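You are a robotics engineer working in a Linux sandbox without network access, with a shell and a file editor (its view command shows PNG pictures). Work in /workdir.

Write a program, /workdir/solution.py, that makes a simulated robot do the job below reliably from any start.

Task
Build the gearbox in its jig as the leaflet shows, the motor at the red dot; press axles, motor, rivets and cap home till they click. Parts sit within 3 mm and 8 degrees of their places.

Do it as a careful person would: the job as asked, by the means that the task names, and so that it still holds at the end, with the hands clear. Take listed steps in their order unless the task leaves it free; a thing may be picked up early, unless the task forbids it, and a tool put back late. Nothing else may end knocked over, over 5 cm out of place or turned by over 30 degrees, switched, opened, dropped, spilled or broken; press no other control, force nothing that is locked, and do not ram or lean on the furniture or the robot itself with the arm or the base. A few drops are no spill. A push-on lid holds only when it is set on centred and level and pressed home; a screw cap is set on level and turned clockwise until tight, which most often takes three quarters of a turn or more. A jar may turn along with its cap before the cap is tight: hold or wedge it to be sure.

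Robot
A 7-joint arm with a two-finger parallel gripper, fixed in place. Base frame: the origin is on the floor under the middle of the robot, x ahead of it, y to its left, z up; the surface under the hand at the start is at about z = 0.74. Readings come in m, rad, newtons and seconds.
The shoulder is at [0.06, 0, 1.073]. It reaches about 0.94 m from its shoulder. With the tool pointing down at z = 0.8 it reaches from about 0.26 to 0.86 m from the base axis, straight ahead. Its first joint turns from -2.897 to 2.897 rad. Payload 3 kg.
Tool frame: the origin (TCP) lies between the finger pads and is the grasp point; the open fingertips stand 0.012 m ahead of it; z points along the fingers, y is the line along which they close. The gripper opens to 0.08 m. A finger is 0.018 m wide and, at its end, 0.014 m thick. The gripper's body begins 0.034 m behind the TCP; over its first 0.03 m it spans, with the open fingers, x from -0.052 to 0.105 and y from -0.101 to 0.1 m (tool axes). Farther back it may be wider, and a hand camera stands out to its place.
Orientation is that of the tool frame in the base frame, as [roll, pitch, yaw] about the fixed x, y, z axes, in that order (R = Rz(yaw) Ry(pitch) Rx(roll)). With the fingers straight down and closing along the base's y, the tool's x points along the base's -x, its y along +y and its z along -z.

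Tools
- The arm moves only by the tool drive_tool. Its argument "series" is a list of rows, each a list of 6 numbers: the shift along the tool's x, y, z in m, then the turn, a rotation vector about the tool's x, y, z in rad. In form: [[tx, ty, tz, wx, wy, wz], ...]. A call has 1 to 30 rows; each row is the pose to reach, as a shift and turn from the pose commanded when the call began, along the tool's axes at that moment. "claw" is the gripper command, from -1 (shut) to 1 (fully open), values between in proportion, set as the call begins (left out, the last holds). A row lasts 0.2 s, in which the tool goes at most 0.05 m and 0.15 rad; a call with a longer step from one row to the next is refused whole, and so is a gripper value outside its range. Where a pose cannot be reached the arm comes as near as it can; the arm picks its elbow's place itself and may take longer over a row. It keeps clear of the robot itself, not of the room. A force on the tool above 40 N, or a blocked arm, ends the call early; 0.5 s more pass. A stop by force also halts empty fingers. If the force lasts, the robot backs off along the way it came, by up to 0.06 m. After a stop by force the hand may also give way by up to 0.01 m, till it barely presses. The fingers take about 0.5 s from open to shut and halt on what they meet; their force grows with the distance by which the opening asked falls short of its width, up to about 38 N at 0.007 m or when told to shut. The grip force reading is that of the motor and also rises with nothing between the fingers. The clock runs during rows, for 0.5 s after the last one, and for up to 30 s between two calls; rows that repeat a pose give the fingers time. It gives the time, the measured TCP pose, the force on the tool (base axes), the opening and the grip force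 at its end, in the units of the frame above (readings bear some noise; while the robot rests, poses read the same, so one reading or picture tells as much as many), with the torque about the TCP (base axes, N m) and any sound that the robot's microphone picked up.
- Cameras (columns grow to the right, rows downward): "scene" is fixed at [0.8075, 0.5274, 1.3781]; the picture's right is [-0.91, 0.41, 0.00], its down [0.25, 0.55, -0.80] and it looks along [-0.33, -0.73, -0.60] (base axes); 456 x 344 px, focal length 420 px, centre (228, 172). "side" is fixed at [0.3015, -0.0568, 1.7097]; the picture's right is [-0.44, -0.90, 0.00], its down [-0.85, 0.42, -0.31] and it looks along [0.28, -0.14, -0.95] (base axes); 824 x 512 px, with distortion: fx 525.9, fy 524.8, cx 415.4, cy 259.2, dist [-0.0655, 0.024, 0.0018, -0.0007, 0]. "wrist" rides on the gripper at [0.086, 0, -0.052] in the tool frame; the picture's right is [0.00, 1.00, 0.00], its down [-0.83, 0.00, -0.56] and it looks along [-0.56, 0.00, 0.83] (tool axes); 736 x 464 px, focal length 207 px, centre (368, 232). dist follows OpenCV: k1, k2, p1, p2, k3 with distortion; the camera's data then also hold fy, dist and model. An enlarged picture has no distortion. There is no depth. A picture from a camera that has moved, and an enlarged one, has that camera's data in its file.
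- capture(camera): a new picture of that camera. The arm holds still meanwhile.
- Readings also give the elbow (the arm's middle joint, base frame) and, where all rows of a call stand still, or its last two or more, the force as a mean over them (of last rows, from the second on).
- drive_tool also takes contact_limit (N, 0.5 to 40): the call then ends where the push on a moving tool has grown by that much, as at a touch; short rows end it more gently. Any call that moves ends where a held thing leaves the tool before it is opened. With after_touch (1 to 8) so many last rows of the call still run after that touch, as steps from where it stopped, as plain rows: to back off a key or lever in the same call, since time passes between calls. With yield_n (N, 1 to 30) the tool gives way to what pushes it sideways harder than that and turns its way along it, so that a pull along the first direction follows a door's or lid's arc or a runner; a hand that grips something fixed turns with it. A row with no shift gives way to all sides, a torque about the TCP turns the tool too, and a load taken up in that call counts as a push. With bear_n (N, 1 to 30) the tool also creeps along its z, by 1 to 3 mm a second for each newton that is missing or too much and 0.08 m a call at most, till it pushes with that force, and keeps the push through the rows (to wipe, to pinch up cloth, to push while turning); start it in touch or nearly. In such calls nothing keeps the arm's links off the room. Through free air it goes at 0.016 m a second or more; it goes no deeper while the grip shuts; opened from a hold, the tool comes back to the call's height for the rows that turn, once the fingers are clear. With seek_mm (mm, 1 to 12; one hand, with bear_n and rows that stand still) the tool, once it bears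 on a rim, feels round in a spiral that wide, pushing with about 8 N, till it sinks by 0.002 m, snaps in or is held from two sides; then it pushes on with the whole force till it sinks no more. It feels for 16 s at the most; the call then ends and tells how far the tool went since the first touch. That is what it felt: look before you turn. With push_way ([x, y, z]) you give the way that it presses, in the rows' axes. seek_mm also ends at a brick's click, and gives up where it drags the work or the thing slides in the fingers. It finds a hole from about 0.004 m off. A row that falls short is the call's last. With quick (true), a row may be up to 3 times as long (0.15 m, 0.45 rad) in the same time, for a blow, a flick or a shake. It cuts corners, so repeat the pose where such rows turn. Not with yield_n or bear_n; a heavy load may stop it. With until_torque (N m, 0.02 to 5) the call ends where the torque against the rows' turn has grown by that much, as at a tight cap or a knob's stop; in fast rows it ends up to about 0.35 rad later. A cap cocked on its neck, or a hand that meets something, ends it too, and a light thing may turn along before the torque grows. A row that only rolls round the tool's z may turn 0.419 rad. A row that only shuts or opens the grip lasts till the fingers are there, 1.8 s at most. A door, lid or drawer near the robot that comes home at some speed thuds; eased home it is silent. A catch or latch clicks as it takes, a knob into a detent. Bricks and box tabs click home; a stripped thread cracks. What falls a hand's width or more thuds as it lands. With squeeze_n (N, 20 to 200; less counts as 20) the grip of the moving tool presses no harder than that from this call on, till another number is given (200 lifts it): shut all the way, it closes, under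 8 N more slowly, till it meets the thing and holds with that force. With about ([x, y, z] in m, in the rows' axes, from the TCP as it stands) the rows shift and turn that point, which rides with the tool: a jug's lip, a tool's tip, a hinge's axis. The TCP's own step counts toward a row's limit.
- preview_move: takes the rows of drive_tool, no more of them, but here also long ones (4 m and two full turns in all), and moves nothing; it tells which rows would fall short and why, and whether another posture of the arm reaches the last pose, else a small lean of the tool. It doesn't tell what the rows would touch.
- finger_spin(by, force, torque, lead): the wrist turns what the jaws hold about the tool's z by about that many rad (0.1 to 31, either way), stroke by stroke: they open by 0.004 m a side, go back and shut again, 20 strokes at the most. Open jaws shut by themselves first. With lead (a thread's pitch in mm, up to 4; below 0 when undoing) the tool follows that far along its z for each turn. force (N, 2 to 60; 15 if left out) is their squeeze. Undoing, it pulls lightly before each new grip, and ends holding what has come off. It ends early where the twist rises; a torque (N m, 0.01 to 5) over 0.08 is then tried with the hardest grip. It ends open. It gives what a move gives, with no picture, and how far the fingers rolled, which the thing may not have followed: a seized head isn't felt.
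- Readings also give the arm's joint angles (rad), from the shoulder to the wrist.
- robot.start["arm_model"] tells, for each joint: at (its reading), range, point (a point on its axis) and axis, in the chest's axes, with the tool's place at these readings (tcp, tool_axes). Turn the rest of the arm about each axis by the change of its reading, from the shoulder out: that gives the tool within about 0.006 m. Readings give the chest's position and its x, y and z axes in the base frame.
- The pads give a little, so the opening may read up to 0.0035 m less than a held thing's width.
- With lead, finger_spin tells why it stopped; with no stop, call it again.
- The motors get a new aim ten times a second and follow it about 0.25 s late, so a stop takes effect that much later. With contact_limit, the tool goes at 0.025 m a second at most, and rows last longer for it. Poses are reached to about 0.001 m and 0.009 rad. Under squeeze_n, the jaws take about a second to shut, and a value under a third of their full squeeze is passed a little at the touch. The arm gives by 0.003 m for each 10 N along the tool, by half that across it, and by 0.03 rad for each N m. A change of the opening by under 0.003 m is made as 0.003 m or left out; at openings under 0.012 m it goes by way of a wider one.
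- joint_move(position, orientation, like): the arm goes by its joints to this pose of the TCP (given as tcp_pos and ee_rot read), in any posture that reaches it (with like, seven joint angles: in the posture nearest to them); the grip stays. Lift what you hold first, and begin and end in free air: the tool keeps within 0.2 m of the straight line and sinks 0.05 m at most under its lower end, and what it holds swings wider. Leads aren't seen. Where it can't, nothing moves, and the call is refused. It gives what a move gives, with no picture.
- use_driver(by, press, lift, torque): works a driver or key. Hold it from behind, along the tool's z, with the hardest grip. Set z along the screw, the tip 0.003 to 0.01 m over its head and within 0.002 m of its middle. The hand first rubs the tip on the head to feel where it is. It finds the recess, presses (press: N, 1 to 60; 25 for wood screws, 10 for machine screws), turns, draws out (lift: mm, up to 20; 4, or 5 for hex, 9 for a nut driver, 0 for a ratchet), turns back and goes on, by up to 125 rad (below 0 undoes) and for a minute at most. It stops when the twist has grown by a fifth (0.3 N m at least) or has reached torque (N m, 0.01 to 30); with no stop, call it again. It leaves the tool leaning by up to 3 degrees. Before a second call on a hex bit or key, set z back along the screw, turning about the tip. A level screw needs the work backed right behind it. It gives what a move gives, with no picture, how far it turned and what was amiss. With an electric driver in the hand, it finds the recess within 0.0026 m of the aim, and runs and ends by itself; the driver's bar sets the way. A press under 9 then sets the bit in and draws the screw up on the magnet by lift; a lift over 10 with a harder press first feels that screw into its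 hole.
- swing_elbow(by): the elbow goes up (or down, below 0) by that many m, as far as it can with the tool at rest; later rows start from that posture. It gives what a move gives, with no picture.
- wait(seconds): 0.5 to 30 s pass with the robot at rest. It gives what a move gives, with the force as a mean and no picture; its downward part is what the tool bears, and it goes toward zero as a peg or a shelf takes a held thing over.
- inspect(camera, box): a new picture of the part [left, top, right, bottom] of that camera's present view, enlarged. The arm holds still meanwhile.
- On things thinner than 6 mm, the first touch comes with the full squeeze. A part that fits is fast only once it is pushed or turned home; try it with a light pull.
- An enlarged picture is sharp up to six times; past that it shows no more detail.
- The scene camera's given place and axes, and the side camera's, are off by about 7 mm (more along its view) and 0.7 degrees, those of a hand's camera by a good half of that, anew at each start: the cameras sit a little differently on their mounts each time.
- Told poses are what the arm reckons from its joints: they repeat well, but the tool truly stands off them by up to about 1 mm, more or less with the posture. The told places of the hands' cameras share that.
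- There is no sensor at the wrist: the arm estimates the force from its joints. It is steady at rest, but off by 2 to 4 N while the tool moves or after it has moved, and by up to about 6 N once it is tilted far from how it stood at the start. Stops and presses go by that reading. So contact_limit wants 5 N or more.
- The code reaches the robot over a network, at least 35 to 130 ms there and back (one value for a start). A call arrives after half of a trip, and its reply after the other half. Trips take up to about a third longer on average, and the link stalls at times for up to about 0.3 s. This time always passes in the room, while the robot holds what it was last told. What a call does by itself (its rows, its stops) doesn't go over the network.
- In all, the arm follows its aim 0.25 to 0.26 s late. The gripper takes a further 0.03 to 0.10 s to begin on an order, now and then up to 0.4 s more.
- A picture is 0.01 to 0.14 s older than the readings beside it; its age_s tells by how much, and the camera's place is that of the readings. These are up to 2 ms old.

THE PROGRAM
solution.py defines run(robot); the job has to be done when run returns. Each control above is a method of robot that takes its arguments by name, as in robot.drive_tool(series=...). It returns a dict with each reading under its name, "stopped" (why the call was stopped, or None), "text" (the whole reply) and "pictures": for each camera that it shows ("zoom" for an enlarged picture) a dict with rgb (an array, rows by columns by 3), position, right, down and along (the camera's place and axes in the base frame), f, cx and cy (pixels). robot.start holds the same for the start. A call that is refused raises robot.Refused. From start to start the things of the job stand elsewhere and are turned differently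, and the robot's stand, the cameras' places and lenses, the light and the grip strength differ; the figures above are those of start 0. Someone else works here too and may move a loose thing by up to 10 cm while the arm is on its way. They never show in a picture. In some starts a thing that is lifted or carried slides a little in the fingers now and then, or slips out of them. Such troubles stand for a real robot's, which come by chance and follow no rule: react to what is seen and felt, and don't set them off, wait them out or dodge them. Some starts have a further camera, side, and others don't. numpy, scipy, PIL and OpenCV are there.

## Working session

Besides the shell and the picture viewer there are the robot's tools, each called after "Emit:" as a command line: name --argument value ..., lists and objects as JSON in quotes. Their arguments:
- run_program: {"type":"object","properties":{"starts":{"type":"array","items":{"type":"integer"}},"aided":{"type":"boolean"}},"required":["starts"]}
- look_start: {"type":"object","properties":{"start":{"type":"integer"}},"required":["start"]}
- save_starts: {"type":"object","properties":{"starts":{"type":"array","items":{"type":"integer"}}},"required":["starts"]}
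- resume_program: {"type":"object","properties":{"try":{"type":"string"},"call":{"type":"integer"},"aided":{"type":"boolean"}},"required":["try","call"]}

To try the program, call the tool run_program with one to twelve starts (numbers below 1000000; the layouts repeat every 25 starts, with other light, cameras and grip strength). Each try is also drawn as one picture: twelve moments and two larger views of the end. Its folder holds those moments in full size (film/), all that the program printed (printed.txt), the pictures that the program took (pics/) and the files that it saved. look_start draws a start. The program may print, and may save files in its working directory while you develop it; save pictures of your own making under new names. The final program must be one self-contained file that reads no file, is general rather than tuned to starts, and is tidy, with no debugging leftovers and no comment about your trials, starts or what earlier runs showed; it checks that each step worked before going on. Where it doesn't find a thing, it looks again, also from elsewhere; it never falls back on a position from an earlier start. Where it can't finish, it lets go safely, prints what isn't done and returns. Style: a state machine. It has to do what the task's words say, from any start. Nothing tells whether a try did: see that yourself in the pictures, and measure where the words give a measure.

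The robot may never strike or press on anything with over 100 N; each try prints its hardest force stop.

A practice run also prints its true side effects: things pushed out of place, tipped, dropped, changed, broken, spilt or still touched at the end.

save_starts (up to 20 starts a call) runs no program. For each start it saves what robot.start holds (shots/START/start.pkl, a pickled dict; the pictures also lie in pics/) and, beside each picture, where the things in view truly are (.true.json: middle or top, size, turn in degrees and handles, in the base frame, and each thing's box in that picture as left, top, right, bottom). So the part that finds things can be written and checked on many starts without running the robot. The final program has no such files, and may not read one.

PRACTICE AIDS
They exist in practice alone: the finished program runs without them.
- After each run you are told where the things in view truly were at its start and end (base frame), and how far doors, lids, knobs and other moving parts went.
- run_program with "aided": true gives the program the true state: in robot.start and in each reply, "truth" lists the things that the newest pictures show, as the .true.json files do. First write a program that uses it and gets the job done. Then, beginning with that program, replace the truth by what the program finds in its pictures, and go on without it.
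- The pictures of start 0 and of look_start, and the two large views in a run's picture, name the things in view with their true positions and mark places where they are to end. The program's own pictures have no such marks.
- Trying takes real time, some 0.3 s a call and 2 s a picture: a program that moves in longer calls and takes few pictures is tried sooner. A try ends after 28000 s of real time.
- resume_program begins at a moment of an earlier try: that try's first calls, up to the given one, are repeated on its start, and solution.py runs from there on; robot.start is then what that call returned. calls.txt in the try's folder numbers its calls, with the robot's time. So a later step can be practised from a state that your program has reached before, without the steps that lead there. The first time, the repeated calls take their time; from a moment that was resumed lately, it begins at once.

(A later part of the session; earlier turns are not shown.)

```bash
cd /workdir; cat src/a_head.py src/b_shape.py src/c_models.py
```

```text
"""Builds the note feed gearbox in its jig, in the order of the leaflet."""
import itertools
import math
from collections import Counter
from dataclasses import dataclass, replace
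from enum import Enum, auto
from functools import cached_property

import cv2
import numpy as np
from scipy import fft, ndimage
from scipy.spatial.transform import Rotation

MM = 1e-3
DEG = math.pi / 180
EX, EY, EZ = np.eye(3)


# ---------------------------------------------------------------- poses

def unit(v):
    v = np.asarray(v, float)
    return v / (np.linalg.norm(v, axis=-1, keepdims=True) + 1e-12)


def rot(vec):
    return cv2.Rodrigues(np.asarray(vec, float))[0]


def rotvec(R):
    return Rotation.from_matrix(R[:3, :3]).as_rotvec()


def pose(p=(0, 0, 0), R=None):
    T = np.eye(4)
    T[:3, 3] = p
    if R is not None:
        T[:3, :3] = R
    return T


def flat_pose(x, y, z, yaw):
    return pose((x, y, z), rot(EZ * yaw))


def inv(T):
    return pose(-T[:3, :3].T @ T[:3, 3], T[:3, :3].T)


def apply(T, points):
    return np.asarray(points, float) @ T[:3, :3].T + T[:3, 3]


def at(T, x=0.0, y=0.0, z=0.0):
    """The place of a point that is given in mm in the frame T."""
    return apply(T, np.array([x, y, z]) * MM)


def moved(T, shift):
    return pose(T[:3, 3] + shift, T[:3, :3])


def nudged(T, step):
    """T shifted by step[:3] and turned by step[3:] about its origin, in the parent's axes."""
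    return pose(T[:3, 3] + step[:3], rot(step[3:]) @ T[:3, :3])


def heading(T):
    return math.atan2(T[1, 0], T[0, 0])


def wrap(angle):
    return (angle + math.pi) % (2 * math.pi) - math.pi


def direction(angle):
    return np.array([math.cos(angle), math.sin(angle), 0.0])


def angle_between(a, b):
    return math.acos(np.clip(np.dot(unit(a), unit(b)), -1, 1))


def frame_along(z, x=None):
    """Axes whose z is given and whose x lies as near to the given one as it can."""
    z = unit(z)
    if x is None or np.linalg.norm(np.cross(z, unit(x))) < 1e-3:
        x = EX if abs(z[0]) < 0.8 else EY
    y = unit(np.cross(z, x))
    return np.column_stack([np.cross(y, z), y, z])


def distance(a, b):
    return float(np.linalg.norm(np.asarray(a) - np.asarray(b)))


# ---------------------------------------------------------------- solids

def circle(count):
    angles = np.arange(count) * 2 * math.pi / count
    return np.column_stack([np.cos(angles), np.sin(angles), 0 * angles])


class Shape:
    """A rigid body made of upright cones and prisms. Sizes are given in mm and kept in m."""

    def __init__(self, spacing=1.5, *colours):
        self.spacing = spacing * MM
        self.brush = colours
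        self.colours = []
        self.cones = []
        self.prisms = []
        self.outlines = []
        self.blocks = []
        self.points = np.zeros((0, 3))
        self.tangents = np.zeros((0, 3))

    def paint(self, *colours):
        """Sets the colours in which the next blocks may show."""
        self.brush = colours
        return self

    def _block(self, corners):
        self.blocks.append(np.array(corners) * MM)
        self.colours.append(self.brush)

    def _add(self, points, tangents):
        self.points = np.vstack([self.points, points])
        self.tangents = np.vstack([self.tangents, tangents])
        return self

    def ring(self, r, z, x=0.0, y=0.0):
        radial = circle(max(12, int(2 * math.pi * r * MM / self.spacing)))
        return self._add((radial * r + (x, y, z)) * MM, np.cross(EZ, radial))

    def line(self, a, b):
        a, b = np.array(a) * MM, np.array(b) * MM
        n = max(1, int(distance(a, b) / self.spacing))
        t = (np.arange(n)[:, None] + 0.5) / n
        return self._add(a + t * (b - a), np.tile(unit(b - a), (n, 1)))

    def cone(self, r, z0, z1, x=0.0, y=0.0, r1=None, rims=(True, True), outline=True):
        r1 = r if r1 is None else r1
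        self.cones.append(np.array([x, y, r, r1, z0, z1]) * MM)
        if outline:
            self.outlines.append((*self.cones[-1], 1.0))
        self._block(np.vstack([circle(20) * r + (x, y, z0), circle(20) * r1 + (x, y, z1)]))
        for drawn, radius, z in zip(rims, (r, r1), (z0, z1)):
            if drawn:
                self.ring(radius, z, x, y)
        return self

    def prism(self, corners, z0, z1, rims=(True, True), uprights=None):
        """Corners run counter-clockwise; uprights lists those whose upright edge shows."""
        corners = np.array(corners, float)
        following = np.roll(corners, -1, axis=0)
        normals = unit(np.column_stack([following[:, 1] - corners[:, 1], corners[:, 0] - following[:, 0]]))
        normals = np.vstack([np.column_stack([normals, 0 * normals[:, 0]]), -EZ, EZ])
        offsets = np.r_[(normals[:-2, :2] * corners).sum(1), -z0, z1] * MM
        self.prisms.append((normals, offsets))
        self._block([(*corner, z) for z in (z0, z1) for corner in corners])
        for i, (a, b) in enumerate(zip(corners, following)):
            for drawn, z in zip(rims, (z0, z1)):
                if drawn:
                    self.line((*a, z), (*b, z))
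            if uprights is None or i in uprights:
                self.line((*a, z0), (*a, z1))
        return self

    def box(self, xs, ys, zs, **options):
        (x0, x1), (y0, y1) = sorted(xs), sorted(ys)
        return self.prism([(x0, y0), (x1, y0), (x1, y1), (x0, y1)], *zs, **options)

    def barrel(self, r, half, z0, z1, rims=(True, True)):
        """A cylinder with two flats, at x = half and x = -half."""
        angles = np.linspace(-1, 1, 9) * math.asin(half / r)
        side = np.column_stack([-np.sin(angles), np.cos(angles)]) * r
        self.outlines.append((0.0, 0.0, r * MM, r * MM, z0 * MM, z1 * MM, half / r))
        return self.prism(np.vstack([side, -side]), z0, z1, rims, uprights=(0, 8, 9, 17))

    def include(self, other, shift, rims=True):
        """Adds another body, shifted by some mm."""
        x, y, z = shift = np.array(shift) * MM
        self.cones += [cone + (x, y, 0, 0, z, z) for cone in other.cones]
        self.outlines += [np.add(outline, (x, y, 0, 0, z, z, 0)) for outline in other.outlines]
        self.prisms += [(normals, offsets + normals @ shift) for normals, offsets in other.prisms]
        return self._add(other.points + shift, other.tangents) if rims else self

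    @cached_property
    def corners(self):
        return np.vstack(self.blocks)

    def edges(self, eye):
        """Points and tangents of all edges, with the cones' outlines as seen from eye."""
        points, tangents = [self.points], [self.tangents]
        for x, y, r0, r1, z0, z1, widest in self.outlines:
            away = math.hypot(eye[0] - x, eye[1] - y)
            cosine = (r0 + (r1 - r0) * (eye[2] - z0) / (z1 - z0)) / max(away, 1e-9)
            if abs(cosine) > 0.97:
                continue
            n = max(1, int((z1 - z0) / self.spacing))
            t = (np.arange(n)[:, None] + 0.5) / n
            for side in (-1, 1):
                radial = direction(math.atan2(eye[1] - y, eye[0] - x) + side * math.acos(cosine))
                a, b = radial * r0 + (x, y, z0), radial * r1 + (x, y, z1)
                if abs(radial[0]) <= widest:
                    points.append(a + t * (b - a))
                    tangents.append(np.tile(unit(b - a), (n, 1)))
        return np.vstack(points), np.vstack(tangents)

    def hides(self, points, eye, grow=-0.15 * MM):
        """Which of the points this body hides from eye."""
        ray = eye - points
        hidden = np.zeros(len(points), bool)
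        rise = np.where(np.abs(ray[:, 2]) < 1e-9, 1e-9, ray[:, 2])
        for x, y, r0, r1, z0, z1 in self.cones:
            ta, tb = (z0 - grow - points[:, 2]) / rise, (z1 + grow - points[:, 2]) / rise
            lo, hi = np.maximum(np.minimum(ta, tb), 0), np.minimum(np.maximum(ta, tb), 1)
            start = points[:, :2] - (x, y)
            nearest = -(start * ray[:, :2]).sum(1) / ((ray[:, :2] ** 2).sum(1) + 1e-12)
            t = np.clip(nearest, lo, np.maximum(lo, hi))
            radius = r0 + (r1 - r0) * np.clip((points[:, 2] + t * rise - z0) / (z1 - z0), 0, 1)
            hidden |= (lo < hi) & (np.linalg.norm(start + t[:, None] * ray[:, :2], axis=1) < radius + grow)
        for normals, offsets in self.prisms:
            speed = ray @ normals.T
            speed[np.abs(speed) < 1e-12] = 1e-12
            t = (offsets + grow - points @ normals.T) / speed
            lo = np.where(speed < 0, t, 0).max(1).clip(0)
            hidden |= lo < np.where(speed > 0, t, 1).min(1).clip(None, 1)
        return hidden


# ---------------------------------------------------------------- the kit (sizes in mm)

AXLE_X = (-30, -6, 18, 42)
BOSS_TOPS = (10, 14, 18, 22)
POSTS = ((-60.5, -21), (-60.5, 21), (60.5, -21), (60.5, 21))
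MOTOR_X = -52
AXLE_CUPS = [(-126 + 36 * i, -58) for i in range(4)]
RIVET_CUPS = [(18 + 36 * i, -58) for i in range(4)]
GEAR_PEGS = [(-125 + 50 * i, 55) for i in range(4)]
MOTOR_RING = (-125, -2)
JIG_TOP = 8
RED_DOT = (-82.7, 0, JIG_TOP)
LEAFLET_LEAN = 28 * DEG
SIDES = (-1, 1)
TOP_ONLY, NO_RIMS = (False, True), (False, False)
MIRROR = ("pale", "beige", "mat", "dark")


def board_shape():
    shape = Shape(2.0, "beige").box((-155, 155), (-85, 85), (0, 6))
    for place in AXLE_CUPS:
        shape.cone(5.5, 6, 17, *place).ring(2.36, 17, *place)
    for place in RIVET_CUPS:
        shape.cone(4.4, 6, 18, *place).ring(2.4, 18, *place)
    for place in GEAR_PEGS:
        shape.cone(5.8, 6, 14, *place)
    return shape.paint("beige", "dark").cone(9.4, 6, 17, *MOTOR_RING).ring(6.4, 17, *MOTOR_RING)


def jig_shape():
    shape = Shape(2.0, "pale").box((-87.5, 87.5), (-45.5, 45.5), (0, 8))
    shape.paint("red").cone(4, 7, 8, RED_DOT[0], rims=TOP_ONLY, outline=False).paint("dark", "pale")
    for x, y in itertools.product(SIDES, SIDES):
        for chamfer, zs, rims in ((0, (8, 12), (True, False)), (2, (12, 14), TOP_ONLY)):
            shape.box((54.4 * x, 75.4 * x), ((27.4 + chamfer) * y, 34.4 * y), zs, rims=rims)
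            shape.box(((68.4 + chamfer) * x, 75.4 * x), (13.4 * y, 34.4 * y), zs, rims=rims)
    return shape


def case_shape():
    shape = Shape(1.5, "dark").box((-68, 68), (-27, 27), (0, 4))
    shape.box((65.2, 68), (-16, 16), (4, 14), rims=TOP_ONLY)
    shape.box((-64.7, -61), (-10.3, 10.3), (4, 25), rims=TOP_ONLY, uprights=())
    for side in SIDES:
        shape.box((-55, 55), (24.2 * side, 27 * side), (4, 14), rims=TOP_ONLY)
        shape.box((-61, -48), (10.3 * side, 13 * side), (4, 25), rims=TOP_ONLY)
    for place in POSTS:
        shape.cone(5.5, 4, 34, *place).ring(3.1, 34, *place)
    for x, top in zip(AXLE_X, BOSS_TOPS):
        shape.cone(4.1, 4, top, x).ring(2.45, top, x)
    return shape


def plate_shape():
    shape = Shape(1.5, "sky").box((-68, 68), (-27, 27), (0, 3)).ring(11.63, 3, MOTOR_X).ring(4.76, 3, AXLE_X[3])
    for place in POSTS:
        shape.ring(2.36, 3, *place)
    for x in AXLE_X[:3]:
        shape.ring(2.03, 3, x)
    return shape


def rest_shape():
    shape = Shape(1.5, "beige").box((-48, 48), (-8, 8), (0, 9))
    for side in SIDES:
        shape.box((30.5 * side, 38.5 * side), (-32, 32), (0, 9))
    return shape


def wheel_shape(colour):
    return Shape(0.8, colour).cone(16.75, 0, 3, outline=False).cone(19, 0, 3, outline=False)


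def axle_shape():
    shape = Shape(0.6, "pale").cone(0.8, 0, 0.7, r1=1.5).cone(1.5, 32.3, 33, r1=0.8)
    return shape.paint(*MIRROR).cone(1.5, 0.7, 32.3, rims=NO_RIMS)


def motor_shape():
    shape = Shape(0.7, "pale").barrel(10.1, 7.2, 26.7, 31.7).cone(3, 31.7, 33.5)
    shape.paint(*MIRROR).barrel(10.1, 7.2, 7, 26.7, rims=(True, False))
    return shape.paint("brass", "yellow").cone(4.6, 0, 6.5, rims=NO_RIMS, outline=False)


@dataclass(eq=False)
class Kind:
    """A sort of thing. Its z points up in the gearbox, from its underside."""
    name: str
    shape: Shape
    height: float = 0.0
    width: float = 0.0      # between the pads
    band: tuple = ()        # the stretch of z that the pads may hold
    length: float = 0.0     # of the flat sides that the pads hold; 0 for a small part
    shelf: float = 0.0      # the top of a wheel that the fingers must stay above
    flips: bool = False     # alike at both ends

    @property
    def round(self):
        return self.length == 0 and self.name != "motor"

    @cached_property
    def radius(self):
        """Of the ball about its middle that holds it, in m."""
        return float(np.linalg.norm(self.shape.corners - EZ * self.height / 2 * MM, axis=1).max())


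@dataclass(eq=False)
class Thing:
    kind: Kind
    pose: np.ndarray

    @property
    def middle(self):
        return at(self.pose, z=self.kind.height / 2)

    @property
    def solid(self):
        return self.kind.shape, self.pose

    @property
    def blocks(self):
        return [apply(self.pose, block) for block in self.kind.shape.blocks]

    def hides(self, points, eye):
        return self.kind.shape.hides(apply(inv(self.pose), points), apply(inv(self.pose), eye))


def sleeve(colour, height):
    shape = Shape(0.5, colour).cone(5, 0, height).ring(2.7, 0).ring(2.7, height)
    return Kind(colour + " sleeve", shape, height, 9.6, (0, height), flips=True)


BOARD, JIG, REST = Kind("board", board_shape()), Kind("jig", jig_shape()), Kind("plate rest", rest_shape())
CASE = Kind("case", case_shape(), 34, 54, (1, 14), length=110)
POST = Kind("post", Shape().cone(5.5, 25, 34), 34, 11, (25, 34), shelf=25)
PLATE = Kind("plate", plate_shape(), 3, 54, (0, 3), length=136)
AXLE = Kind("axle", axle_shape(), 33, 3, (1, 32), flips=True)
GEAR = Kind("white gear", wheel_shape("pale").cone(4.75, 3, 7.5, outline=False).ring(7, 7.5).ring(1.7, 7.5),
            7.5, 10.5, (3, 7.5), shelf=3)
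OUTPUT = Kind("output gear", wheel_shape("orange").cone(3.9, 3, 27).cone(2.5, 27, 33), 33, 7.8, (3, 27), shelf=3)
MOTOR = Kind("motor", motor_shape(), 32, 20, (8, 31.5))
SLEEVES = [sleeve("red", 16), sleeve("yellow", 12), sleeve("blue", 8)]
RIVET = Kind("rivet", Shape(0.5, "dark").cone(1.8, 0.6, 9).cone(4.75, 9, 15.4), 16, 9.5, (9, 16))
ROLLER = Kind("roller", Shape(0.8, "dark").cone(10.9, 0, 12).ring(4.6, 0).ring(4.6, 12), 12, 21, (0, 12), flips=True)
CAP = Kind("cap", Shape(0.6, "green").cone(7, 0, 8).cone(7, 8, 9, r1=6, rims=TOP_ONLY).ring(2.7, 0), 9, 14, (0, 8.5))

# A finger, with x outward from its pad and y toward its tip: what it hides, and the edges that show best.
FINGER = Shape().box((0, 14.5), (-6.5, 11.5), (-9, 9)).prism([(8, -6), (12, -40), (28, -40), (28, -20), (15, -5)], -11, 11)
PALM = Shape().box((-53, 22), (-104, 104), (-100, -34))
```

```bash
cd /workdir; cat src/d_view.py src/e_arm.py
```

```text
# ---------------------------------------------------------------- pictures and model fitting

# The usual ln(red / green), ln(blue / green) and brightness of each colour, then how widely each varies.
COLOURS = (
    ("mat", -0.83, -0.10, 65, 0.22, 0.13, 0.55),
    ("mat", -0.42, -0.10, 75, 0.13, 0.08, 0.40),
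    ("beige", 0.11, -0.26, 130, 0.07, 0.08, 0.42),
    ("beige", 0.15, -0.32, 55, 0.08, 0.09, 0.35),
    ("pale", 0.02, -0.08, 160, 0.07, 0.07, 0.40),
    ("dark", 0.0, -0.03, 38, 0.15, 0.11, 0.42),
    ("sky", -0.27, 0.11, 144, 0.08, 0.07, 0.35),
    ("orange", 0.73, -1.15, 170, 0.17, 0.35, 0.50),
    ("red", 1.15, -0.10, 150, 0.35, 0.17, 0.50),
    ("yellow", 0.18, -1.35, 165, 0.09, 0.35, 0.45),
    ("brass", 0.25, -0.75, 140, 0.08, 0.20, 0.50),
    ("blue", -0.55, 0.59, 130, 0.20, 0.18, 0.50),
    ("green", -0.88, -0.68, 95, 0.25, 0.16, 0.45))
BOARD_RGB = (160, 144, 113)


def chroma(rgb):
    """Logarithms of red and of blue over green, and the brightness."""
    logs = np.log(rgb.astype(np.float32) + 4)
    return logs[..., 0] - logs[..., 1], logs[..., 2] - logs[..., 1], rgb.max(-1)


def fill_hull(image, pixels, value=1):
    outline = cv2.convexHull(np.round(np.clip(pixels, -1e4, 1e4) * 16).astype(np.int32))
    cv2.fillConvexPoly(image, outline, value, shift=4)


def disc(radius):
    return cv2.getStructuringElement(cv2.MORPH_ELLIPSE, (2 * round(radius) + 1,) * 2)


class View:
    """One picture with the camera that took it."""

    def __init__(self, picture):
        self.rgb = picture["rgb"]
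        self.size = self.rgb.shape[1::-1]
        self.f = picture["f"]
        self.centre = np.array([picture["cx"], picture["cy"]]) - 0.5
        axes = np.column_stack([picture["right"], picture["down"], picture["along"]])
        self.told = pose(picture["position"], Rotation.from_matrix(axes).as_matrix())
        self.pose = self.told
        self.hand = []
        self.gains = np.ones(3, np.float32)
        self.aside = False

    @cached_property
    def light(self):
        return cv2.GaussianBlur((self.rgb.astype(np.float32) / 255) ** 2.2, (0, 0), 0.7)

    @cached_property
    def labels(self):
        red, blue, bright = chroma(cv2.GaussianBlur(self.rgb.astype(np.float32), (0, 0), 0.9) * self.gains)
        level = np.log(bright + 1)
        return np.argmin([((red - r) / dr) ** 2 + ((blue - b) / db) ** 2 + ((level - math.log(v)) / dv) ** 2
                          + 2 * math.log(dr * db * dv) for _, r, b, v, dr, db, dv in COLOURS], 0).astype(np.uint8)

    def mask(self, *colours):
        return np.array([row[0] in colours for row in COLOURS], np.float32)[self.labels]

    def covered(self, blocks, grow=1):
        """Which pixels some convex blocks cover."""
        image = np.zeros(self.size[::-1], np.uint8)
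        for block in blocks:
            if ((block - self.eye) @ self.pose[:3, 2]).min() > 5 * MM:
                fill_hull(image, self.project(block))
        return cv2.dilate(image, disc(grow)) > 0

    @property
    def eye(self):
        return self.pose[:3, 3]

    def pixels(self, in_camera):
        return self.f * in_camera[..., :2] / np.maximum(in_camera[..., 2:], 1e-4) + self.centre

    def project(self, points):
        return self.pixels(apply(inv(self.pose), points))

    def rays(self, pixels):
        flat = (np.asarray(pixels, float) - self.centre) / self.f
        return np.concatenate([flat, np.ones_like(flat[..., :1])], -1) @ self.pose[:3, :3].T

    def on_level(self, pixels, z):
        rays = self.rays(pixels)
        return self.eye + rays * ((z - self.eye[2]) / np.minimum(rays[..., 2:], -1e-3))

    def holds(self, pixels, margin=2):
        return ((pixels > margin) & (pixels < np.array(self.size) - 1 - margin)).all(-1)


def sample(image, pixels):
    pixels = np.ascontiguousarray(pixels, np.float32)
    return cv2.remap(image, pixels[..., 0], pixels[..., 1], cv2.INTER_LINEAR, borderMode=cv2.BORDER_REPLICATE)


def seen_edges(view, shape, T, others=(), camera=None, hand=True):
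    """The edge points of a shape at T that a view shows, with their pixels and their normals there."""
    camera = view.pose if camera is None else camera
    eye = apply(inv(T), camera[:3, 3])
    points, tangents = shape.edges(eye)
    to_camera = inv(camera) @ T
    pixels = view.pixels(apply(to_camera, points))
    keep = view.holds(pixels, 4) & ~shape.hides(points, eye)
    for other, place in itertools.chain(view.hand if hand else (), others):
        relative = inv(place) @ T
        keep[keep] = ~other.hides(apply(relative, points[keep]), apply(relative, eye), 0.2 * MM)
    points, pixels = points[keep], pixels[keep]
    along = view.pixels(apply(to_camera, points + 1e-4 * tangents[keep])) - pixels
    length = np.linalg.norm(along, axis=1)
    keep = length > 0.25 * 1e-4 * view.f / np.linalg.norm(eye - points, axis=1)
    return points[keep], pixels[keep], (along / length[:, None])[keep][:, ::-1] * (1, -1)


def edge_peaks(view, pixels, normals, reach, count=4):
    """The strongest edges along each normal: their offsets in pixels, and their strengths from 0 to 1."""
    step = max(0.5, reach / 24)
    offsets = np.arange(-math.ceil(reach / step) - 2, math.ceil(reach / step) + 3) * step
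    line = pixels[:, None] + offsets[None, :, None] * normals[:, None]
    across = (normals[:, ::-1] * (1, -1))[:, None]
    colour = sum(sample(view.light, line + side * across) for side in (-2, -1, 0, 1, 2)) / 5
    colour = cv2.GaussianBlur(colour, (5, 1), 0.9)
    change = np.linalg.norm(colour[:, 2:] - colour[:, :-2], axis=2) / min(step, 1.0)
    level = colour[:, 1:-1].mean(2) + 1e-4
    relative = change / (2.2 * (level + 0.08 * level ** 0.55))
    left, middle, right = change[:, :-2], change[:, 1:-1], change[:, 2:]
    height = np.where((middle >= left) & (middle > right), relative[:, 1:-1], 0)
    best = np.argsort(-height, axis=1)[:, :count]
    left, middle, right, height = (np.take_along_axis(a, best, 1) for a in (left, middle, right, height))
    shift = 0.5 * (left - right) / np.minimum(left - 2 * middle + right, -1e-6)
    floor = 0.035 + 1.5 * np.percentile(relative, 25)
    strength = height ** 3 / (height ** 3 + floor ** 3) * (0.7 + 0.3 * height / (height.max(1, keepdims=True) + 1e-6))
    return offsets[best + 2] + np.clip(shift, -1, 1) * step, strength


def fit_edges(scene, start, spread, widths):
    """Fits parameters so that model edges meet picture edges.

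    scene(x) lists (view, shape, pose, others, camera pose); start and spread are the prior; widths are
    the search widths in mm, round by round. Returns the parameters and the share of edges that were met.
    """
    x = np.array(start, float)
    spread = np.asarray(spread, float)
    met = 0.0
    for width in widths:
        items = scene(x)
        probes = [scene(x + 1e-5 * e) for e in np.eye(len(x))]
        groups = []
        for k, (view, shape, T, others, camera) in enumerate(items):
            points, pixels, normals = seen_edges(view, shape, T, others, camera)
            if len(points) < 4:
                continue
            scale = view.f * MM / np.median(apply(inv(camera) @ T, points)[:, 2])
            sigma = max(width * scale, 1.0)
            slopes = [((view.pixels(apply(inv(p[k][4]) @ p[k][2], points)) - pixels) * normals).sum(1) / 1e-5
                      for p in probes]
            groups.append((np.column_stack(slopes), *edge_peaks(view, pixels, normals, 2.5 * sigma),
                           np.full(len(points), sigma)))
        if not groups:
            return x, 0.0
        J, peaks, strength, sigma = (np.concatenate(g) for g in zip(*groups))
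        step = np.zeros(len(x))
        for _ in range(4):
            miss = peaks - (J @ step)[:, None]
            likely = strength * np.exp(-0.5 * (miss / sigma[:, None]) ** 2)
            weights = likely / (likely.sum(1, keepdims=True) + 0.25)
            total = weights.sum(1) / sigma ** 2
            A = J.T @ (J * total[:, None]) + np.diag(spread ** -2.0)
            b = J.T @ ((weights * peaks).sum(1) / sigma ** 2) + (start - x) / spread ** 2
            step = np.linalg.solve(A, b)
        x = x + step
        met = float(likely.max(1).mean())
    return x, met


def fit_pose(views, kind, T, spread, widths, others=(), axes=np.eye(3)):
    """Fits a thing's pose; spread is the prior in mm and degrees, along and about the axes.

    How large a thing looks tells its distance only to a hundredth, so a lone camera may move along its view.
    """
    centre = at(T, z=kind.height / 2)
    spread = np.r_[np.array(spread[:3]) * MM, np.array(spread[3:]) * DEG, 0.01 if len(views) == 1 else 1e-6]

    def placed(x):
        return pose(centre + axes @ x[:3], rot(axes @ x[3:6])) @ moved(T, -centre)

    def scene(x):
        return [(v, kind.shape, placed(x), others, moved(v.pose, x[6] * (centre - v.eye))) for v in views]

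    x, met = fit_edges(scene, np.zeros(7), spread, widths)
    return placed(x), met
# ---------------------------------------------------------------- the arm

DOWN = np.diag([-1.0, 1.0, -1.0])


def turn_matrices(axis, angles):
    K = np.cross(np.eye(3), axis)
    return np.eye(3) + np.sin(angles)[:, None, None] * K + (1 - np.cos(angles))[:, None, None] * (K @ K)


def tool_axes(yaw, lean=(0.0, 0.0, 0.0)):
    """The fingers point down, with the camera on the side of -x turned by yaw; then the tool turns by lean."""
    return rot(lean) @ rot(EZ * yaw) @ DOWN


def yaw_and_lean(R):
    across = np.cross(-EZ, R[:3, 2])
    lean = unit(across) * angle_between(-EZ, R[:3, 2])
    return heading(rot(-lean) @ R[:3, :3] @ DOWN), lean


class Kinematics:
    """The arm's joints, from the model that the robot gives of itself."""

    def __init__(self, start):
        model = start["arm_model"]
        chest = pose(start["chest position"], np.array(start["chest axes"]).T)
        self.rest = np.array(model["at"])
        self.limits = np.array(model["range"])
        self.points = apply(chest, model["point"])
        self.axes = unit(np.array(model["axis"]) @ chest[:3, :3].T)
        self.tool = chest @ pose(model["tcp"], Rotation.from_matrix(np.array(model["tool_axes"]).T).as_matrix())
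        self.shoulder = self.points[0]

    def forward(self, q):
        """The tool's axes and place, and each joint's point and axis, for rows of joint angles."""
        R, p = np.tile(np.eye(3), (len(q), 1, 1)), np.zeros((len(q), 3))
        points, axes = [], []
        for point, axis, angles in zip(self.points, self.axes, (q - self.rest).T):
            points.append(R @ point + p)
            axes.append(R @ axis)
            R = R @ turn_matrices(axis, angles)
            p = points[-1] - R @ point
        return R @ self.tool[:3, :3], R @ self.tool[:3, 3] + p, np.stack(points, 1), np.stack(axes, 1)

    def bearing(self, p):
        return np.arctan2(p[..., 1] - self.shoulder[1], p[..., 0] - self.shoulder[0])

    def solve(self, goals):
        """Joint angles with the elbow up, their least distance from a limit, and the joints' points."""
        goals = np.asarray(goals)
        bearing = self.bearing(goals[:, :3, 3] - 0.2 * goals[:, :3, 2])
        q = np.tile([0.0, 0.5, 0.0, 1.7, 0.0, 0.95, 0.0], (len(goals), 1))
        q[:, 0] = bearing
        q[:, 6] = bearing - np.arctan2(-goals[:, 1, 0] - goals[:, 0, 1], goals[:, 1, 1] - goals[:, 0, 0])
        free = [0, 1, 3, 4, 5, 6]
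        for _ in range(16):
            R, p, points, axes = self.forward(q)
            miss = np.hstack([goals[:, :3, 3] - p,
                              0.3 * Rotation.from_matrix(goals[:, :3, :3] @ R.transpose(0, 2, 1)).as_rotvec()])
            J = np.concatenate([np.cross(axes, p[:, None] - points), 0.3 * axes], 2)[:, free]
            step = np.linalg.solve(J @ J.transpose(0, 2, 1) + 1e-4 * np.eye(6), J @ miss[..., None])[..., 0]
            q[:, free] += step / np.maximum(1, np.abs(step).max(1, keepdims=True) / 0.4)
            q[:, 3] = np.maximum(q[:, 3], 0.5)
        middle = self.limits.mean(1)
        q = middle + wrap(q - middle)
        room = np.minimum(q - self.limits[:, 0], self.limits[:, 1] - q).min(1)
        room = np.minimum(room, q[:, 3] - 0.55)
        return q, np.where(np.linalg.norm(miss, axis=1) < 1e-3, room, -1.0), points


class Arm:
    """Moves the tool through poses in the base frame and keeps track of the pose that it aims at."""

    def __init__(self, robot):
        self.robot = robot
        self.joints = Kinematics(robot.start)
        self.reading = robot.start
        self.aim = self.pose
        self.doubt = 1.0
        self.clicked = False

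    @property
    def pose(self):
        return pose(self.reading["tcp_pos"], Rotation.from_euler("xyz", self.reading["ee_rot"]).as_matrix())

    @property
    def gap(self):
        return self.reading["finger_gap"]

    def drive(self, poses, gap=None, loaded=False, **options):
        """One call through the poses; tells why it was stopped, if it was."""
        steps = [inv(self.aim) @ T for T in poses]
        if gap is not None:
            options["claw"] = float(np.clip(gap / 0.04 - 1, -1, 1))
        self.reading = self.robot.drive_tool(series=[[*S[:3, 3], *rotvec(S)] for S in steps], **options)
        self.clicked |= "snap" in str(self.reading.get("heard")) or "click" in str(self.reading.get("heard"))
        stopped, now = self.reading["stopped"], self.pose
        pressed = loaded or "bear_n" in options or "contact_limit" in options
        if not stopped and not pressed and self.off(poses[-1]) > 1:
            stopped = "fell short"
        if stopped or "bear_n" in options:
            self.aim, self.doubt = now, 2.0
        elif pressed:
            self.aim = poses[-1]
        else:
            share = self.doubt / (self.doubt + 1)
            error = np.r_[now[:3, 3] - poses[-1][:3, 3], rotvec(now @ inv(poses[-1]))]
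            self.aim, self.doubt = nudged(poses[-1], share * error), share + 0.03
        return stopped

    def off(self, T):
        """How far the tool stands from a pose, as a share of what is usual at most."""
        now = self.pose
        return max(distance(now[:3, 3], T[:3, 3]) / (3 * MM), np.linalg.norm(rotvec(now @ inv(T))) / (1.5 * DEG))

    def follow(self, poses, **options):
        poses = list(poses)
        while poses:
            turned = np.cumsum([np.linalg.norm(rotvec(inv(a) @ b)) for a, b in zip([self.aim] + poses, poses)])
            count = min(30, int((turned < 2.8).sum()))
            stopped = self.drive(poses[:count], **options)
            if stopped:
                return stopped
            poses = poses[count:]
        return None

    def path(self, goals, speed=0.04):
        """Evenly timed poses from the present aim through the goals, setting off and arriving gently."""
        stations = [self.aim, *goals]
        q = self.joints.solve(stations)[0]
        q[0] = self.reading["joint angles"]
        knots = []
        for T, angles in zip(stations, q):
            yaw, lean = yaw_and_lean(T)
            unwound = angles[0] + angles[2] - angles[6]
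            offset = T[:3, 3] - self.joints.shoulder
            knots.append([math.hypot(*offset[:2]), self.joints.bearing(T[:3, 3]), offset[2],
                          unwound + wrap(yaw - unwound), *lean[:2]])
        knots = np.array(knots)
        change = np.diff(knots, axis=0)
        shift = np.linalg.norm(change[:, :3] * np.column_stack([np.ones(len(change)), knots[1:, 0], np.ones(len(change))]), axis=1)
        turn = np.abs(change[:, 3]) + np.linalg.norm(change[:, 4:], axis=1)
        rows = np.maximum(np.maximum(shift / speed, turn / 0.135), 1e-3)
        times = np.r_[0, np.cumsum(rows)]
        count = math.ceil(times[-1])
        even = np.linspace(0, times[-1], count + 1)
        eased = np.convolve(np.r_[0, even, times[-1], times[-1]], [0.25, 0.5, 0.25], "valid")
        poses = []
        for t in eased:
            reach, bearing, height, yaw, *lean = (np.interp(t, times, column) for column in knots.T)
            poses.append(pose(self.joints.shoulder + reach * direction(bearing) + height * EZ, tool_axes(yaw, (*lean, 0))))
        return poses

    def move(self, *goals, speed=0.04, rest=0, **options):
        poses = self.path(goals, speed)
        return self.follow(poses + poses[-1:] * rest, **options)

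    def creep(self, goal, limit=8.0, step=1.0 * MM):
        """Goes straight to a pose in short rows; stops at a touch."""
        origin = self.aim
        change = np.r_[goal[:3, 3] - origin[:3, 3], rotvec(goal @ inv(origin))]
        count = max(1, math.ceil(np.linalg.norm(change[:3]) / step))
        return self.follow([nudged(origin, change * (i + 1) / count) for i in range(count)], contact_limit=limit)

    def press(self, force, travel):
        """Presses down till it clicks, has gone so far or bears with the force; then takes the load off.

        Under a load the tool gives way upward and outward, so the aim goes down and inward.
        """
        start, top, unloaded = self.aim, self.pose[2, 3], self.reading["force"][2]
        inward = -direction(self.joints.bearing(start[:3, 3]))
        depth = sunk = 0.0
        for _ in range(9):
            missing = force - (self.reading["force"][2] - unloaded)
            if missing < 1.5 or self.clicked or sunk > travel:
                break
            depths = depth + min(0.35 * missing, 4.0) * MM * np.array([0.3, 0.65, 1, 1])
            if self.drive([moved(start, 0.25 * (d - sunk) * inward - d * EZ) for d in depths], loaded=True):
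                return top - self.pose[2, 3]
            depth, sunk = depths[-1], top - self.pose[2, 3]
        self.drive([moved(start, -sunk * EZ)] * 2, loaded=True)
        return sunk

    def seek(self, width):
        """Feels round for a hole in a spiral; tells how far the tool sank."""
        top = self.pose[2, 3]
        self.drive([self.aim] * 3, bear_n=8, seek_mm=width, push_way=(-self.aim[2, :3]).tolist())
        return top - self.pose[2, 3]

    def grip(self, gap):
        return self.drive([self.aim], gap=gap, loaded=True)
```

```bash
cd /workdir; cat src/f_plan.py src/g_eyes.py
```

```text
# ---------------------------------------------------------------- room for the hand

def skin(sections, spacing):
    """Points over a body whose sections across z are rectangles (z, x0, x1, y0, y1); the first one is its face."""
    sections = np.array(sections, float)
    points = []
    for i, (a, b) in enumerate(zip(sections, sections[1:])):
        for t in np.linspace(0, 1, math.ceil(abs(b[0] - a[0]) / (1.5 * spacing)) + 1)[min(i, 1):]:
            z, x0, x1, y0, y1 = a + t * (b - a)
            xs, ys = (np.linspace(lo, hi, math.ceil(abs(hi - lo) / spacing) + 1) for lo, hi in ((x0, x1), (y0, y1)))
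            points += [(x, y, z) for x in xs for y in ys
                       if z == sections[0, 0] or x in (xs[0], xs[-1]) or y in (ys[0], ys[-1])]
    return np.array(points) * MM


def finger_points(shut, opened):
    """The space that both fingers sweep between two openings (mm)."""
    inner, outer = shut / 2, opened / 2
    one = np.vstack([skin([(12, -9, 9, inner, outer + 14), (-2, -9, 9, inner, outer + 18)], 3.5),
                     skin([(-8, -10, 10, inner, outer + 21), (-20, -10.5, 10.5, inner, outer + 26)], 6)])
    return np.vstack([one, one * (1, -1, 1)])


BODY = np.vstack([
    skin([(-36, -20, 20, -98, 98), (-50, -22, 22, -102, 102)], 11),
    skin([(-70, -26, 26, -104, 104), (-126, -33, 33, -104, 104)], 26),
    skin([(-45, -52, -20, -19, 19), (-85, -52, -20, -19, 19)], 11),
    skin([(-49, 86, 93, -14, 14), (-59, 72, 105, -14, 14), (-72, 70, 111, -14, 14), (-90, 50, 100, -14, 14)], 11),
    *(circle(14) * 58 * MM - EZ * depth * MM for depth in range(120, 300, 35))])
WRIST_BALL = 75 * MM * np.vstack([circle(8), circle(6) * 0.7 - 0.7 * EZ, -EZ])


class Relief:
    """The height of everything round a place, widened by each of some margins."""

    def __init__(self, heights, origin, cell, margins):
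        self.origin, self.cell = origin, cell
        self.maps = [cv2.dilate(heights, disc(margin * MM / cell)) for margin in margins]

    def room(self, points):
        """For each margin, by how much the rows of points stay above everything."""
        cells = ((points[..., :2] - self.origin) / self.cell + 0.5).astype(np.int32).clip(0, len(self.maps[0]) - 1)
        index = cells[..., 1] * len(self.maps[0]) + cells[..., 0]
        return [(points[..., 2] - heights.ravel()[index]).min(-1) for heights in self.maps]


def carried(tools, points):
    return points.astype(np.float32) @ tools[:, :3, :3].transpose(0, 2, 1).astype(np.float32) + \
        tools[:, None, :3, 3].astype(np.float32)


class Site:
    """Rates poses of the tool near one place: how well the arm reaches them and how much room the hand has."""

    def __init__(self, joints, near, far):
        self.joints, self.near, self.far = joints, near, far

    def reach(self, tools):
        keys = np.round(np.hstack([tools[:, :3, 3] / (8 * MM), tools[:, :3, 1:3].reshape(-1, 6) * 40]))
        _, first, back = np.unique(keys, axis=0, return_index=True, return_inverse=True)
        q, room, points = self.joints.solve(tools[first])
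        balls = np.concatenate([(points[:, 5] + t * (points[:, 3] - points[:, 5]))[:, None] + WRIST_BALL
                                for t in (0.0, 0.25, 0.5)], 1)
        cost = (np.maximum(0.35 - room, 0) / 0.25) ** 2 + (np.maximum(np.abs(q[:, 4]) - 1.7, 0) / 0.5) ** 2
        return np.where((room > 0.06) & (self.far.room(balls)[0] > 0), cost, np.inf)[back.ravel()]

    def body(self, tools):
        tight, wide = self.far.room(carried(tools, BODY))
        return np.where(tight > 2.4 * MM, 0.4 * (wide < 2.4 * MM) + np.maximum(1 - tight / (8 * MM), 0) * 0.4, np.inf)

    def fingers(self, tools, points):
        rooms = np.array(self.near.room(carried(tools, points))) < 0.6 * MM
        return np.where(rooms[0], np.inf, 0.8 * rooms[1] + 0.3 * rooms[2])

    def aloft(self, tools, points):
        return np.where(self.far.room(carried(tools, points))[1] > 10 * MM, 0.0, np.inf)

    def rate(self, tools, points, aloft=False):
        shape = tools.shape[:-2]
        tools = tools.reshape(-1, 4, 4)
        tilt = np.arccos(np.clip(-tools[:, 2, 2], -1, 1))
        bearing = self.joints.bearing(tools[:, :3, 3])
        turned = 1 + tools[:, 0, 0] * np.cos(bearing) + tools[:, 1, 0] * np.sin(bearing)
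        cost = np.where(tilt < 60 * DEG, 0.6 * (tilt / (30 * DEG)) ** 2 + 0.12 * turned, np.inf)
        for test in (self.reach, self.body, lambda rows: (self.aloft if aloft else self.fingers)(rows, points)):
            left = np.isfinite(cost)
            if left.any():
                cost[left] += test(tools[left])
        return cost.reshape(shape)


# ---------------------------------------------------------------- grasps

OPENING = 6.0
LEANS = np.array([0, 4, 8, 12, 16, 20, 25, 30, 34, 38, 42, 45, 48, 50, 52]) * DEG
PAD_CORNERS = np.array([(x, 0, z) for x in (-9, 9) for z in (12, -6)]) * MM


@dataclass
class Grasp:
    cost: float
    tool: np.ndarray        # where the tool takes the part
    part: np.ndarray        # the part's pose at that moment
    width: float
    rough: bool = False         # good only to move the part to a free spot
    goal: object = None
    spot: np.ndarray = None     # the part's pose when it is let go


def tilt_of(T):
    return angle_between(T[:3, 2], EZ)


def spins(centre, count):
    """Turns about the upright line through a point."""
    return np.array([pose(centre) @ flat_pose(0, 0, 0, a) @ pose(-centre) for a in np.arange(count) * 2 * math.pi / count])


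def settled(kind, T, within=5):
    """A part's pose, stood plumb where it is so within some degrees; a round one with its y level."""
    middle, axis = at(T, z=kind.height / 2), T[:3, 2]
    if abs(axis[2]) > math.cos(within * DEG) and not kind.length:
        axis = EZ * np.sign(axis[2])
    return pose(middle - axis * kind.height / 2 * MM, frame_along(axis, -EZ if kind.round else T[:3, 0]))


def closings(kind, T):
    """The ways to close on a part: direction, width, the points that the pads may meet, their weight, a cost."""
    zs = np.arange(kind.band[0] + 0.25, kind.band[1], 0.5)
    line = np.outer(zs, EZ) * MM
    share = 0.5 / min(9.0, kind.band[1] - kind.band[0])
    plumb = abs(T[2, 2]) > math.cos(5 * DEG)
    if kind.length:
        strip = np.vstack([line + EX * x * MM for x in np.arange(-kind.length / 2, kind.length / 2, 2)])
        ways = [(T[:3, 1], kind.width, strip, share / 8, 0.0)]
    elif kind is MOTOR and plumb:
        ways = [(T[:3, :3] @ direction(a * DEG), 20, line, share, c) for a, c in ((90, 0.0), (65, 0.4), (115, 0.4))]
        ways.append((T[:3, 0], 14.5, line, share, 0.2))
    elif kind is MOTOR:
        across = unit(np.cross(EZ, T[:3, 2]))
        ways = [(across, 20, line, share, 0.0) if abs(across @ T[:3, 1]) > 0.75 else (T[:3, 0], 14.5, line, share, 0.3)]
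    else:
        ways = [(T[:3, 1], kind.width, line, share, 0.0)]
    if abs(T[2, 2]) < 0.35 and not kind.length and not kind.shelf:
        face = np.vstack([circle(12) * r * MM for r in (0.6, 1.4)]) + EZ * kind.height / 2 * MM
        ways.append((T[:3, 2], kind.height, face, 1 / 24, 1.5))
    if kind.round and plumb:
        return ways
    return [(side * way[0], *way[1:]) for way in ways for side in SIDES]


def holds(kind, T, closing, patch, weight):
    """Poses of the tool that close along one direction on a part, and the cost of each for its grip."""
    patch = apply(T, patch)
    middle = patch.mean(0)
    base = frame_along(np.cross(np.cross(closing, -EZ), closing), np.cross(closing, -EZ))
    ahead, down = base[:, 0], base[:, 2]
    lowest = (apply(T, kind.shape.corners) @ down).max()
    if kind.shelf and T[2, 2] > 0.99:
        lowest = at(T, z=kind.shelf) @ down
    span = np.abs((patch - middle) @ ahead).max() / MM
    shifts = np.arange(-60, 61, 10.0) if kind.length else np.arange(-24, 24.1, 1.5)
    shifts = shifts[np.abs(shifts) < span + (0 if kind.length else 7)]
    rises = np.r_[-4, -2, 0.8, 1.6, 2.6, 4, 5.5, 7, 8.5, np.arange(10, 28, 2)]
    tools = []
    for lean in np.r_[-LEANS[:0:-1], LEANS]:
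        R = base @ rot(EY * lean)
        corners = PAD_CORNERS @ R.T
        centre = R @ np.array([-5.5 * np.sin(2 * lean), 0, 7]) * MM
        for shift, rise in itertools.product(shifts, rises):
            depth = lowest - rise * MM - (corners @ down).max() - middle @ down
            tools.append(pose(middle + ahead * (shift * MM - centre @ ahead) + down * depth, R))
    tools = np.array(tools)
    seen = np.einsum("hpi,hij->hpj", patch - tools[:, None, :3, 3], tools[:, :3, :3]) / MM
    inside = np.minimum(np.minimum(9 - np.abs(seen[..., 0]), 12 - seen[..., 2]), seen[..., 2] + 6)
    cover = np.clip(inside / 2, 0, 1) * weight
    share = cover.sum(1)
    contact = (cover[..., None] * seen).sum(1) / np.maximum(share, 1e-9)[:, None]
    cost = 3 * (1 - np.minimum(share, 1)) ** 2 + 0.3 * (contact[:, 0] / 6) ** 2 + 0.2 * ((contact[:, 2] - 6) / 6) ** 2
    body = np.einsum("hpi,hij->hpj", apply(T, kind.shape.corners) - tools[:, None, :3, 3], tools[:, :3, :3]) / MM
    good = (share > 0.25) & (body[..., 2].min(1) > -31)
    if kind.length:
        cost += (((tools[:, :3, 3] - middle) @ ahead) / (40 * MM)) ** 2
    if kind.shelf:
        good &= ((carried(tools, PAD_CORNERS) - T[:3, 3]) @ T[:3, 2]).min(1) > (kind.shelf + 0.6) * MM
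    return tools[good], cost[good]


def ways_to_take(kind, T, site):
    """For each way of closing, the holds that have room, cheapest first."""
    T = settled(kind, T)
    turns = spins(T[:3, 3], 24 if kind.round and abs(T[2, 2]) > 0.9999 else 1)
    for closing, width, patch, weight, extra in closings(kind, T):
        tools, cost = holds(kind, T, closing, patch, weight)
        if len(tools):
            rated = site.rate(turns @ tools[:, None], finger_points(width, width + OPENING))
            cost = cost + extra + rated.min(1) + (closing[2] / 0.2) ** 2
            best = rated.argmin(1)
            order = [i for i in np.argsort(cost) if np.isfinite(cost[i])]
            yield [Grasp(cost[i], turns[best[i]] @ tools[i], turns[best[i]] @ T, width) for i in order]


def rough_ways(kind, T, site):
    """Holds that leave the part's pose in the hand in doubt: the case by a post, a small part askew."""
    if kind is CASE:
        for place in POSTS:
            for grasps in ways_to_take(POST, T @ pose(np.r_[place, 0] * MM), site):
                yield [Grasp(g.cost, g.tool, T, g.width, True) for g in grasps]
    elif not kind.length and tilt_of(T) > 5 * DEG:
        corners = apply(T, kind.shape.corners)
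        for angle in np.arange(0, 360, 20) * DEG:
            closing = direction(angle)
            across = corners @ closing
            centre = at(T, z=kind.height / 2)
            centre += closing * ((across.max() + across.min()) / 2 - centre @ closing)
            patch = apply(inv(T), centre + np.array(list(itertools.product((-1, 1), repeat=3))) * MM)
            tools, cost = holds(kind, T, closing, patch, 1 / 8)
            width = np.ptp(across) / MM
            if len(tools):
                cost = cost + site.rate(tools, finger_points(width, width + OPENING))
                yield [Grasp(cost[i], tools[i], T, width, True) for i in np.argsort(cost) if np.isfinite(cost[i])]


def cheapest_move(ways, goal, site, best=None):
    """The grasp, and the pose among a goal's, that together cost least, or else the best so far."""
    for grasps in ways:
        for first in range(0, len(grasps), 40):
            batch = grasps[first:first + 40]
            if best and batch[0].cost + goal.costs.min() >= best.cost:
                break
            width = batch[0].width
            in_part = np.array([inv(g.part) @ g.tool for g in batch])
            cost = site.rate(goal.poses @ in_part[:, None], finger_points(width, width + OPENING - 2)) + goal.costs
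            cost += np.array([g.cost for g in batch])[:, None]
            i, j = np.unravel_index(cost.argmin(), cost.shape)
            if cost[i, j] < (best.cost if best else np.inf):
                best = replace(batch[i], cost=cost[i, j], goal=goal, spot=goal.poses[j])
    return best


# ---------------------------------------------------------------- the hand's camera

def finger_poses(tool, gap):
    return [tool @ pose((0, side * gap / 2, 0), np.column_stack([side * EY, EZ, side * EX])) for side in SIDES]


def finger_edges(gap):
    """The edges of the fingertips that show best, in the tool's frame."""
    shape = Shape(0.5)
    for side, ends in itertools.product(SIDES, (
            ((8, 1.5, 10.3), (8, 12.5, 10.3)), ((8.75, 9.35, -5), (8.75, 9.35, 8)), ((8.75, 14.2, -5), (8.75, 14.15, 7)),
            ((8.75, 2, -5.5), (8.75, 8, -5.5)), ((-8.75, 1.5, -5.5), (-8.75, 7.5, -5.5)), ((7, 8.1, -5.5), (-7, 8.1, -5.5)))):
        shape.line(*((x, side * (y + gap / 2 / MM), z) for x, y, z in ends))
    return shape


class Eyes:
    """Takes pictures with the wrist camera and knows how that camera truly sits on the hand."""

    def __init__(self, robot, arm):
        self.robot, self.arm = robot, arm
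        self.lens = View(robot.start["pictures"]["wrist"])
        self.mount = inv(arm.pose) @ self.lens.told
        self.fix = np.eye(4)
        self.gains = np.ones(3, np.float32)
        self.adopt(self.lens)

    def camera(self, tool):
        return tool @ self.mount @ self.fix

    def adopt(self, view):
        view.tool = view.told @ inv(self.mount)
        view.gap = self.arm.gap
        view.hand = [(FINGER, T) for T in finger_poses(view.tool, view.gap)] + [(PALM, view.tool)]
        return self.correct(view)

    def correct(self, view):
        view.pose = view.told @ self.fix
        view.gains = self.gains
        return view

    def look(self, points, margin=0.0):
        """An enlarged picture that shows the points with a margin (m) round them."""
        local = apply(inv(self.camera(self.arm.pose)), np.atleast_2d(points))
        pixels, size = self.lens.pixels(local) + 0.5, np.array(self.lens.size)
        span = np.ptp(pixels, axis=0) + 2 * margin * self.lens.f / np.median(local[:, 2])
        span = size * np.clip((span / size).max(), 1 / 6, 1)
        corner = np.clip((pixels.min(0) + pixels.max(0) - span) / 2, 0, size - span)
        reply = self.robot.inspect(camera="wrist", box=[*map(float, corner), *map(float, corner + span)])
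        return self.adopt(View(reply["pictures"]["zoom"]))

    def look_down(self):
        """The part of the picture that is free of the hand."""
        width, height = self.lens.size
        box = np.array([0.206 * width, 0.037 * height, 0.794 * width, 0.625 * height])
        return self.adopt(View(self.robot.inspect(camera="wrist", box=box.tolist())["pictures"]["zoom"]))

    def look_at_fingers(self):
        view = self.look(np.vstack([apply(T, FINGER.blocks[0]) for T in finger_poses(self.arm.pose, self.arm.gap)]), 0.012)
        view.hand = []
        return view

    def fit_place(self, views):
        """Finds the camera's place on the hand from the fingers in a narrow and a wide opening."""
        shapes = [finger_edges(view.gap) for view in views]

        def scene(x, count=len(views)):
            return [(v, s, v.tool, (), v.told @ pose(x, self.fix[:3, :3])) for v, s in zip(views[:count], shapes)]

        best = (self.fix[:3, 3], 0.0)
        for shift in sorted(itertools.product(range(-12, 13, 3), range(-12, 13, 3), (0, -8, 8)), key=np.linalg.norm):
            fit = fit_edges(lambda x: scene(x, 1), self.fix[:3, 3] + np.array(shift) * MM, [5 * MM] * 3, (2, 1.2, 0.7, 0.4))
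            best = max(best, fit, key=lambda found: found[1])
            if best[1] > 0.8:
                break
        self.fix[:3, 3], met = fit_edges(scene, best[0], [5 * MM] * 3, (1.5, 1, 0.6, 0.4, 0.25, 0.15))
        return met

    def fit_turn(self, views, things, widths):
        """Finds the camera's turn on the hand from things that lie flat, and corrects their poses."""
        def poses(x):
            return [nudged(thing.pose, np.r_[step[:3], 0, 0, step[3]]) for thing, step in zip(things, x[3:].reshape(-1, 4))]

        def scene(x):
            fix = nudged(self.fix, np.r_[0, 0, 0, x[:3]])
            return [(v, thing.kind.shape, T, (), v.told @ fix) for thing, T in zip(things, poses(x)) for v in views]

        spread = np.r_[[0.5 * DEG] * 3, [8 * MM, 8 * MM, 4 * MM, 3 * DEG] * len(things)]
        x, met = fit_edges(scene, np.zeros(len(spread)), spread, widths)
        self.fix = nudged(self.fix, np.r_[0, 0, 0, x[:3]])
        for thing, T in zip(things, poses(x)):
            thing.pose = T
        for view in views:
            self.correct(view)
        return met

    def balance(self, views, board):
        """Sets the colour gains from the board's known colour."""
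        points = grid(board.pose, (-140, 140), (-40, 30), 4, 6)
        seen = np.vstack([sample(v.rgb, v.project(points))[v.holds(v.project(points))] for v in views])
        self.gains[:] = BOARD_RGB / np.median(seen, axis=0)
```

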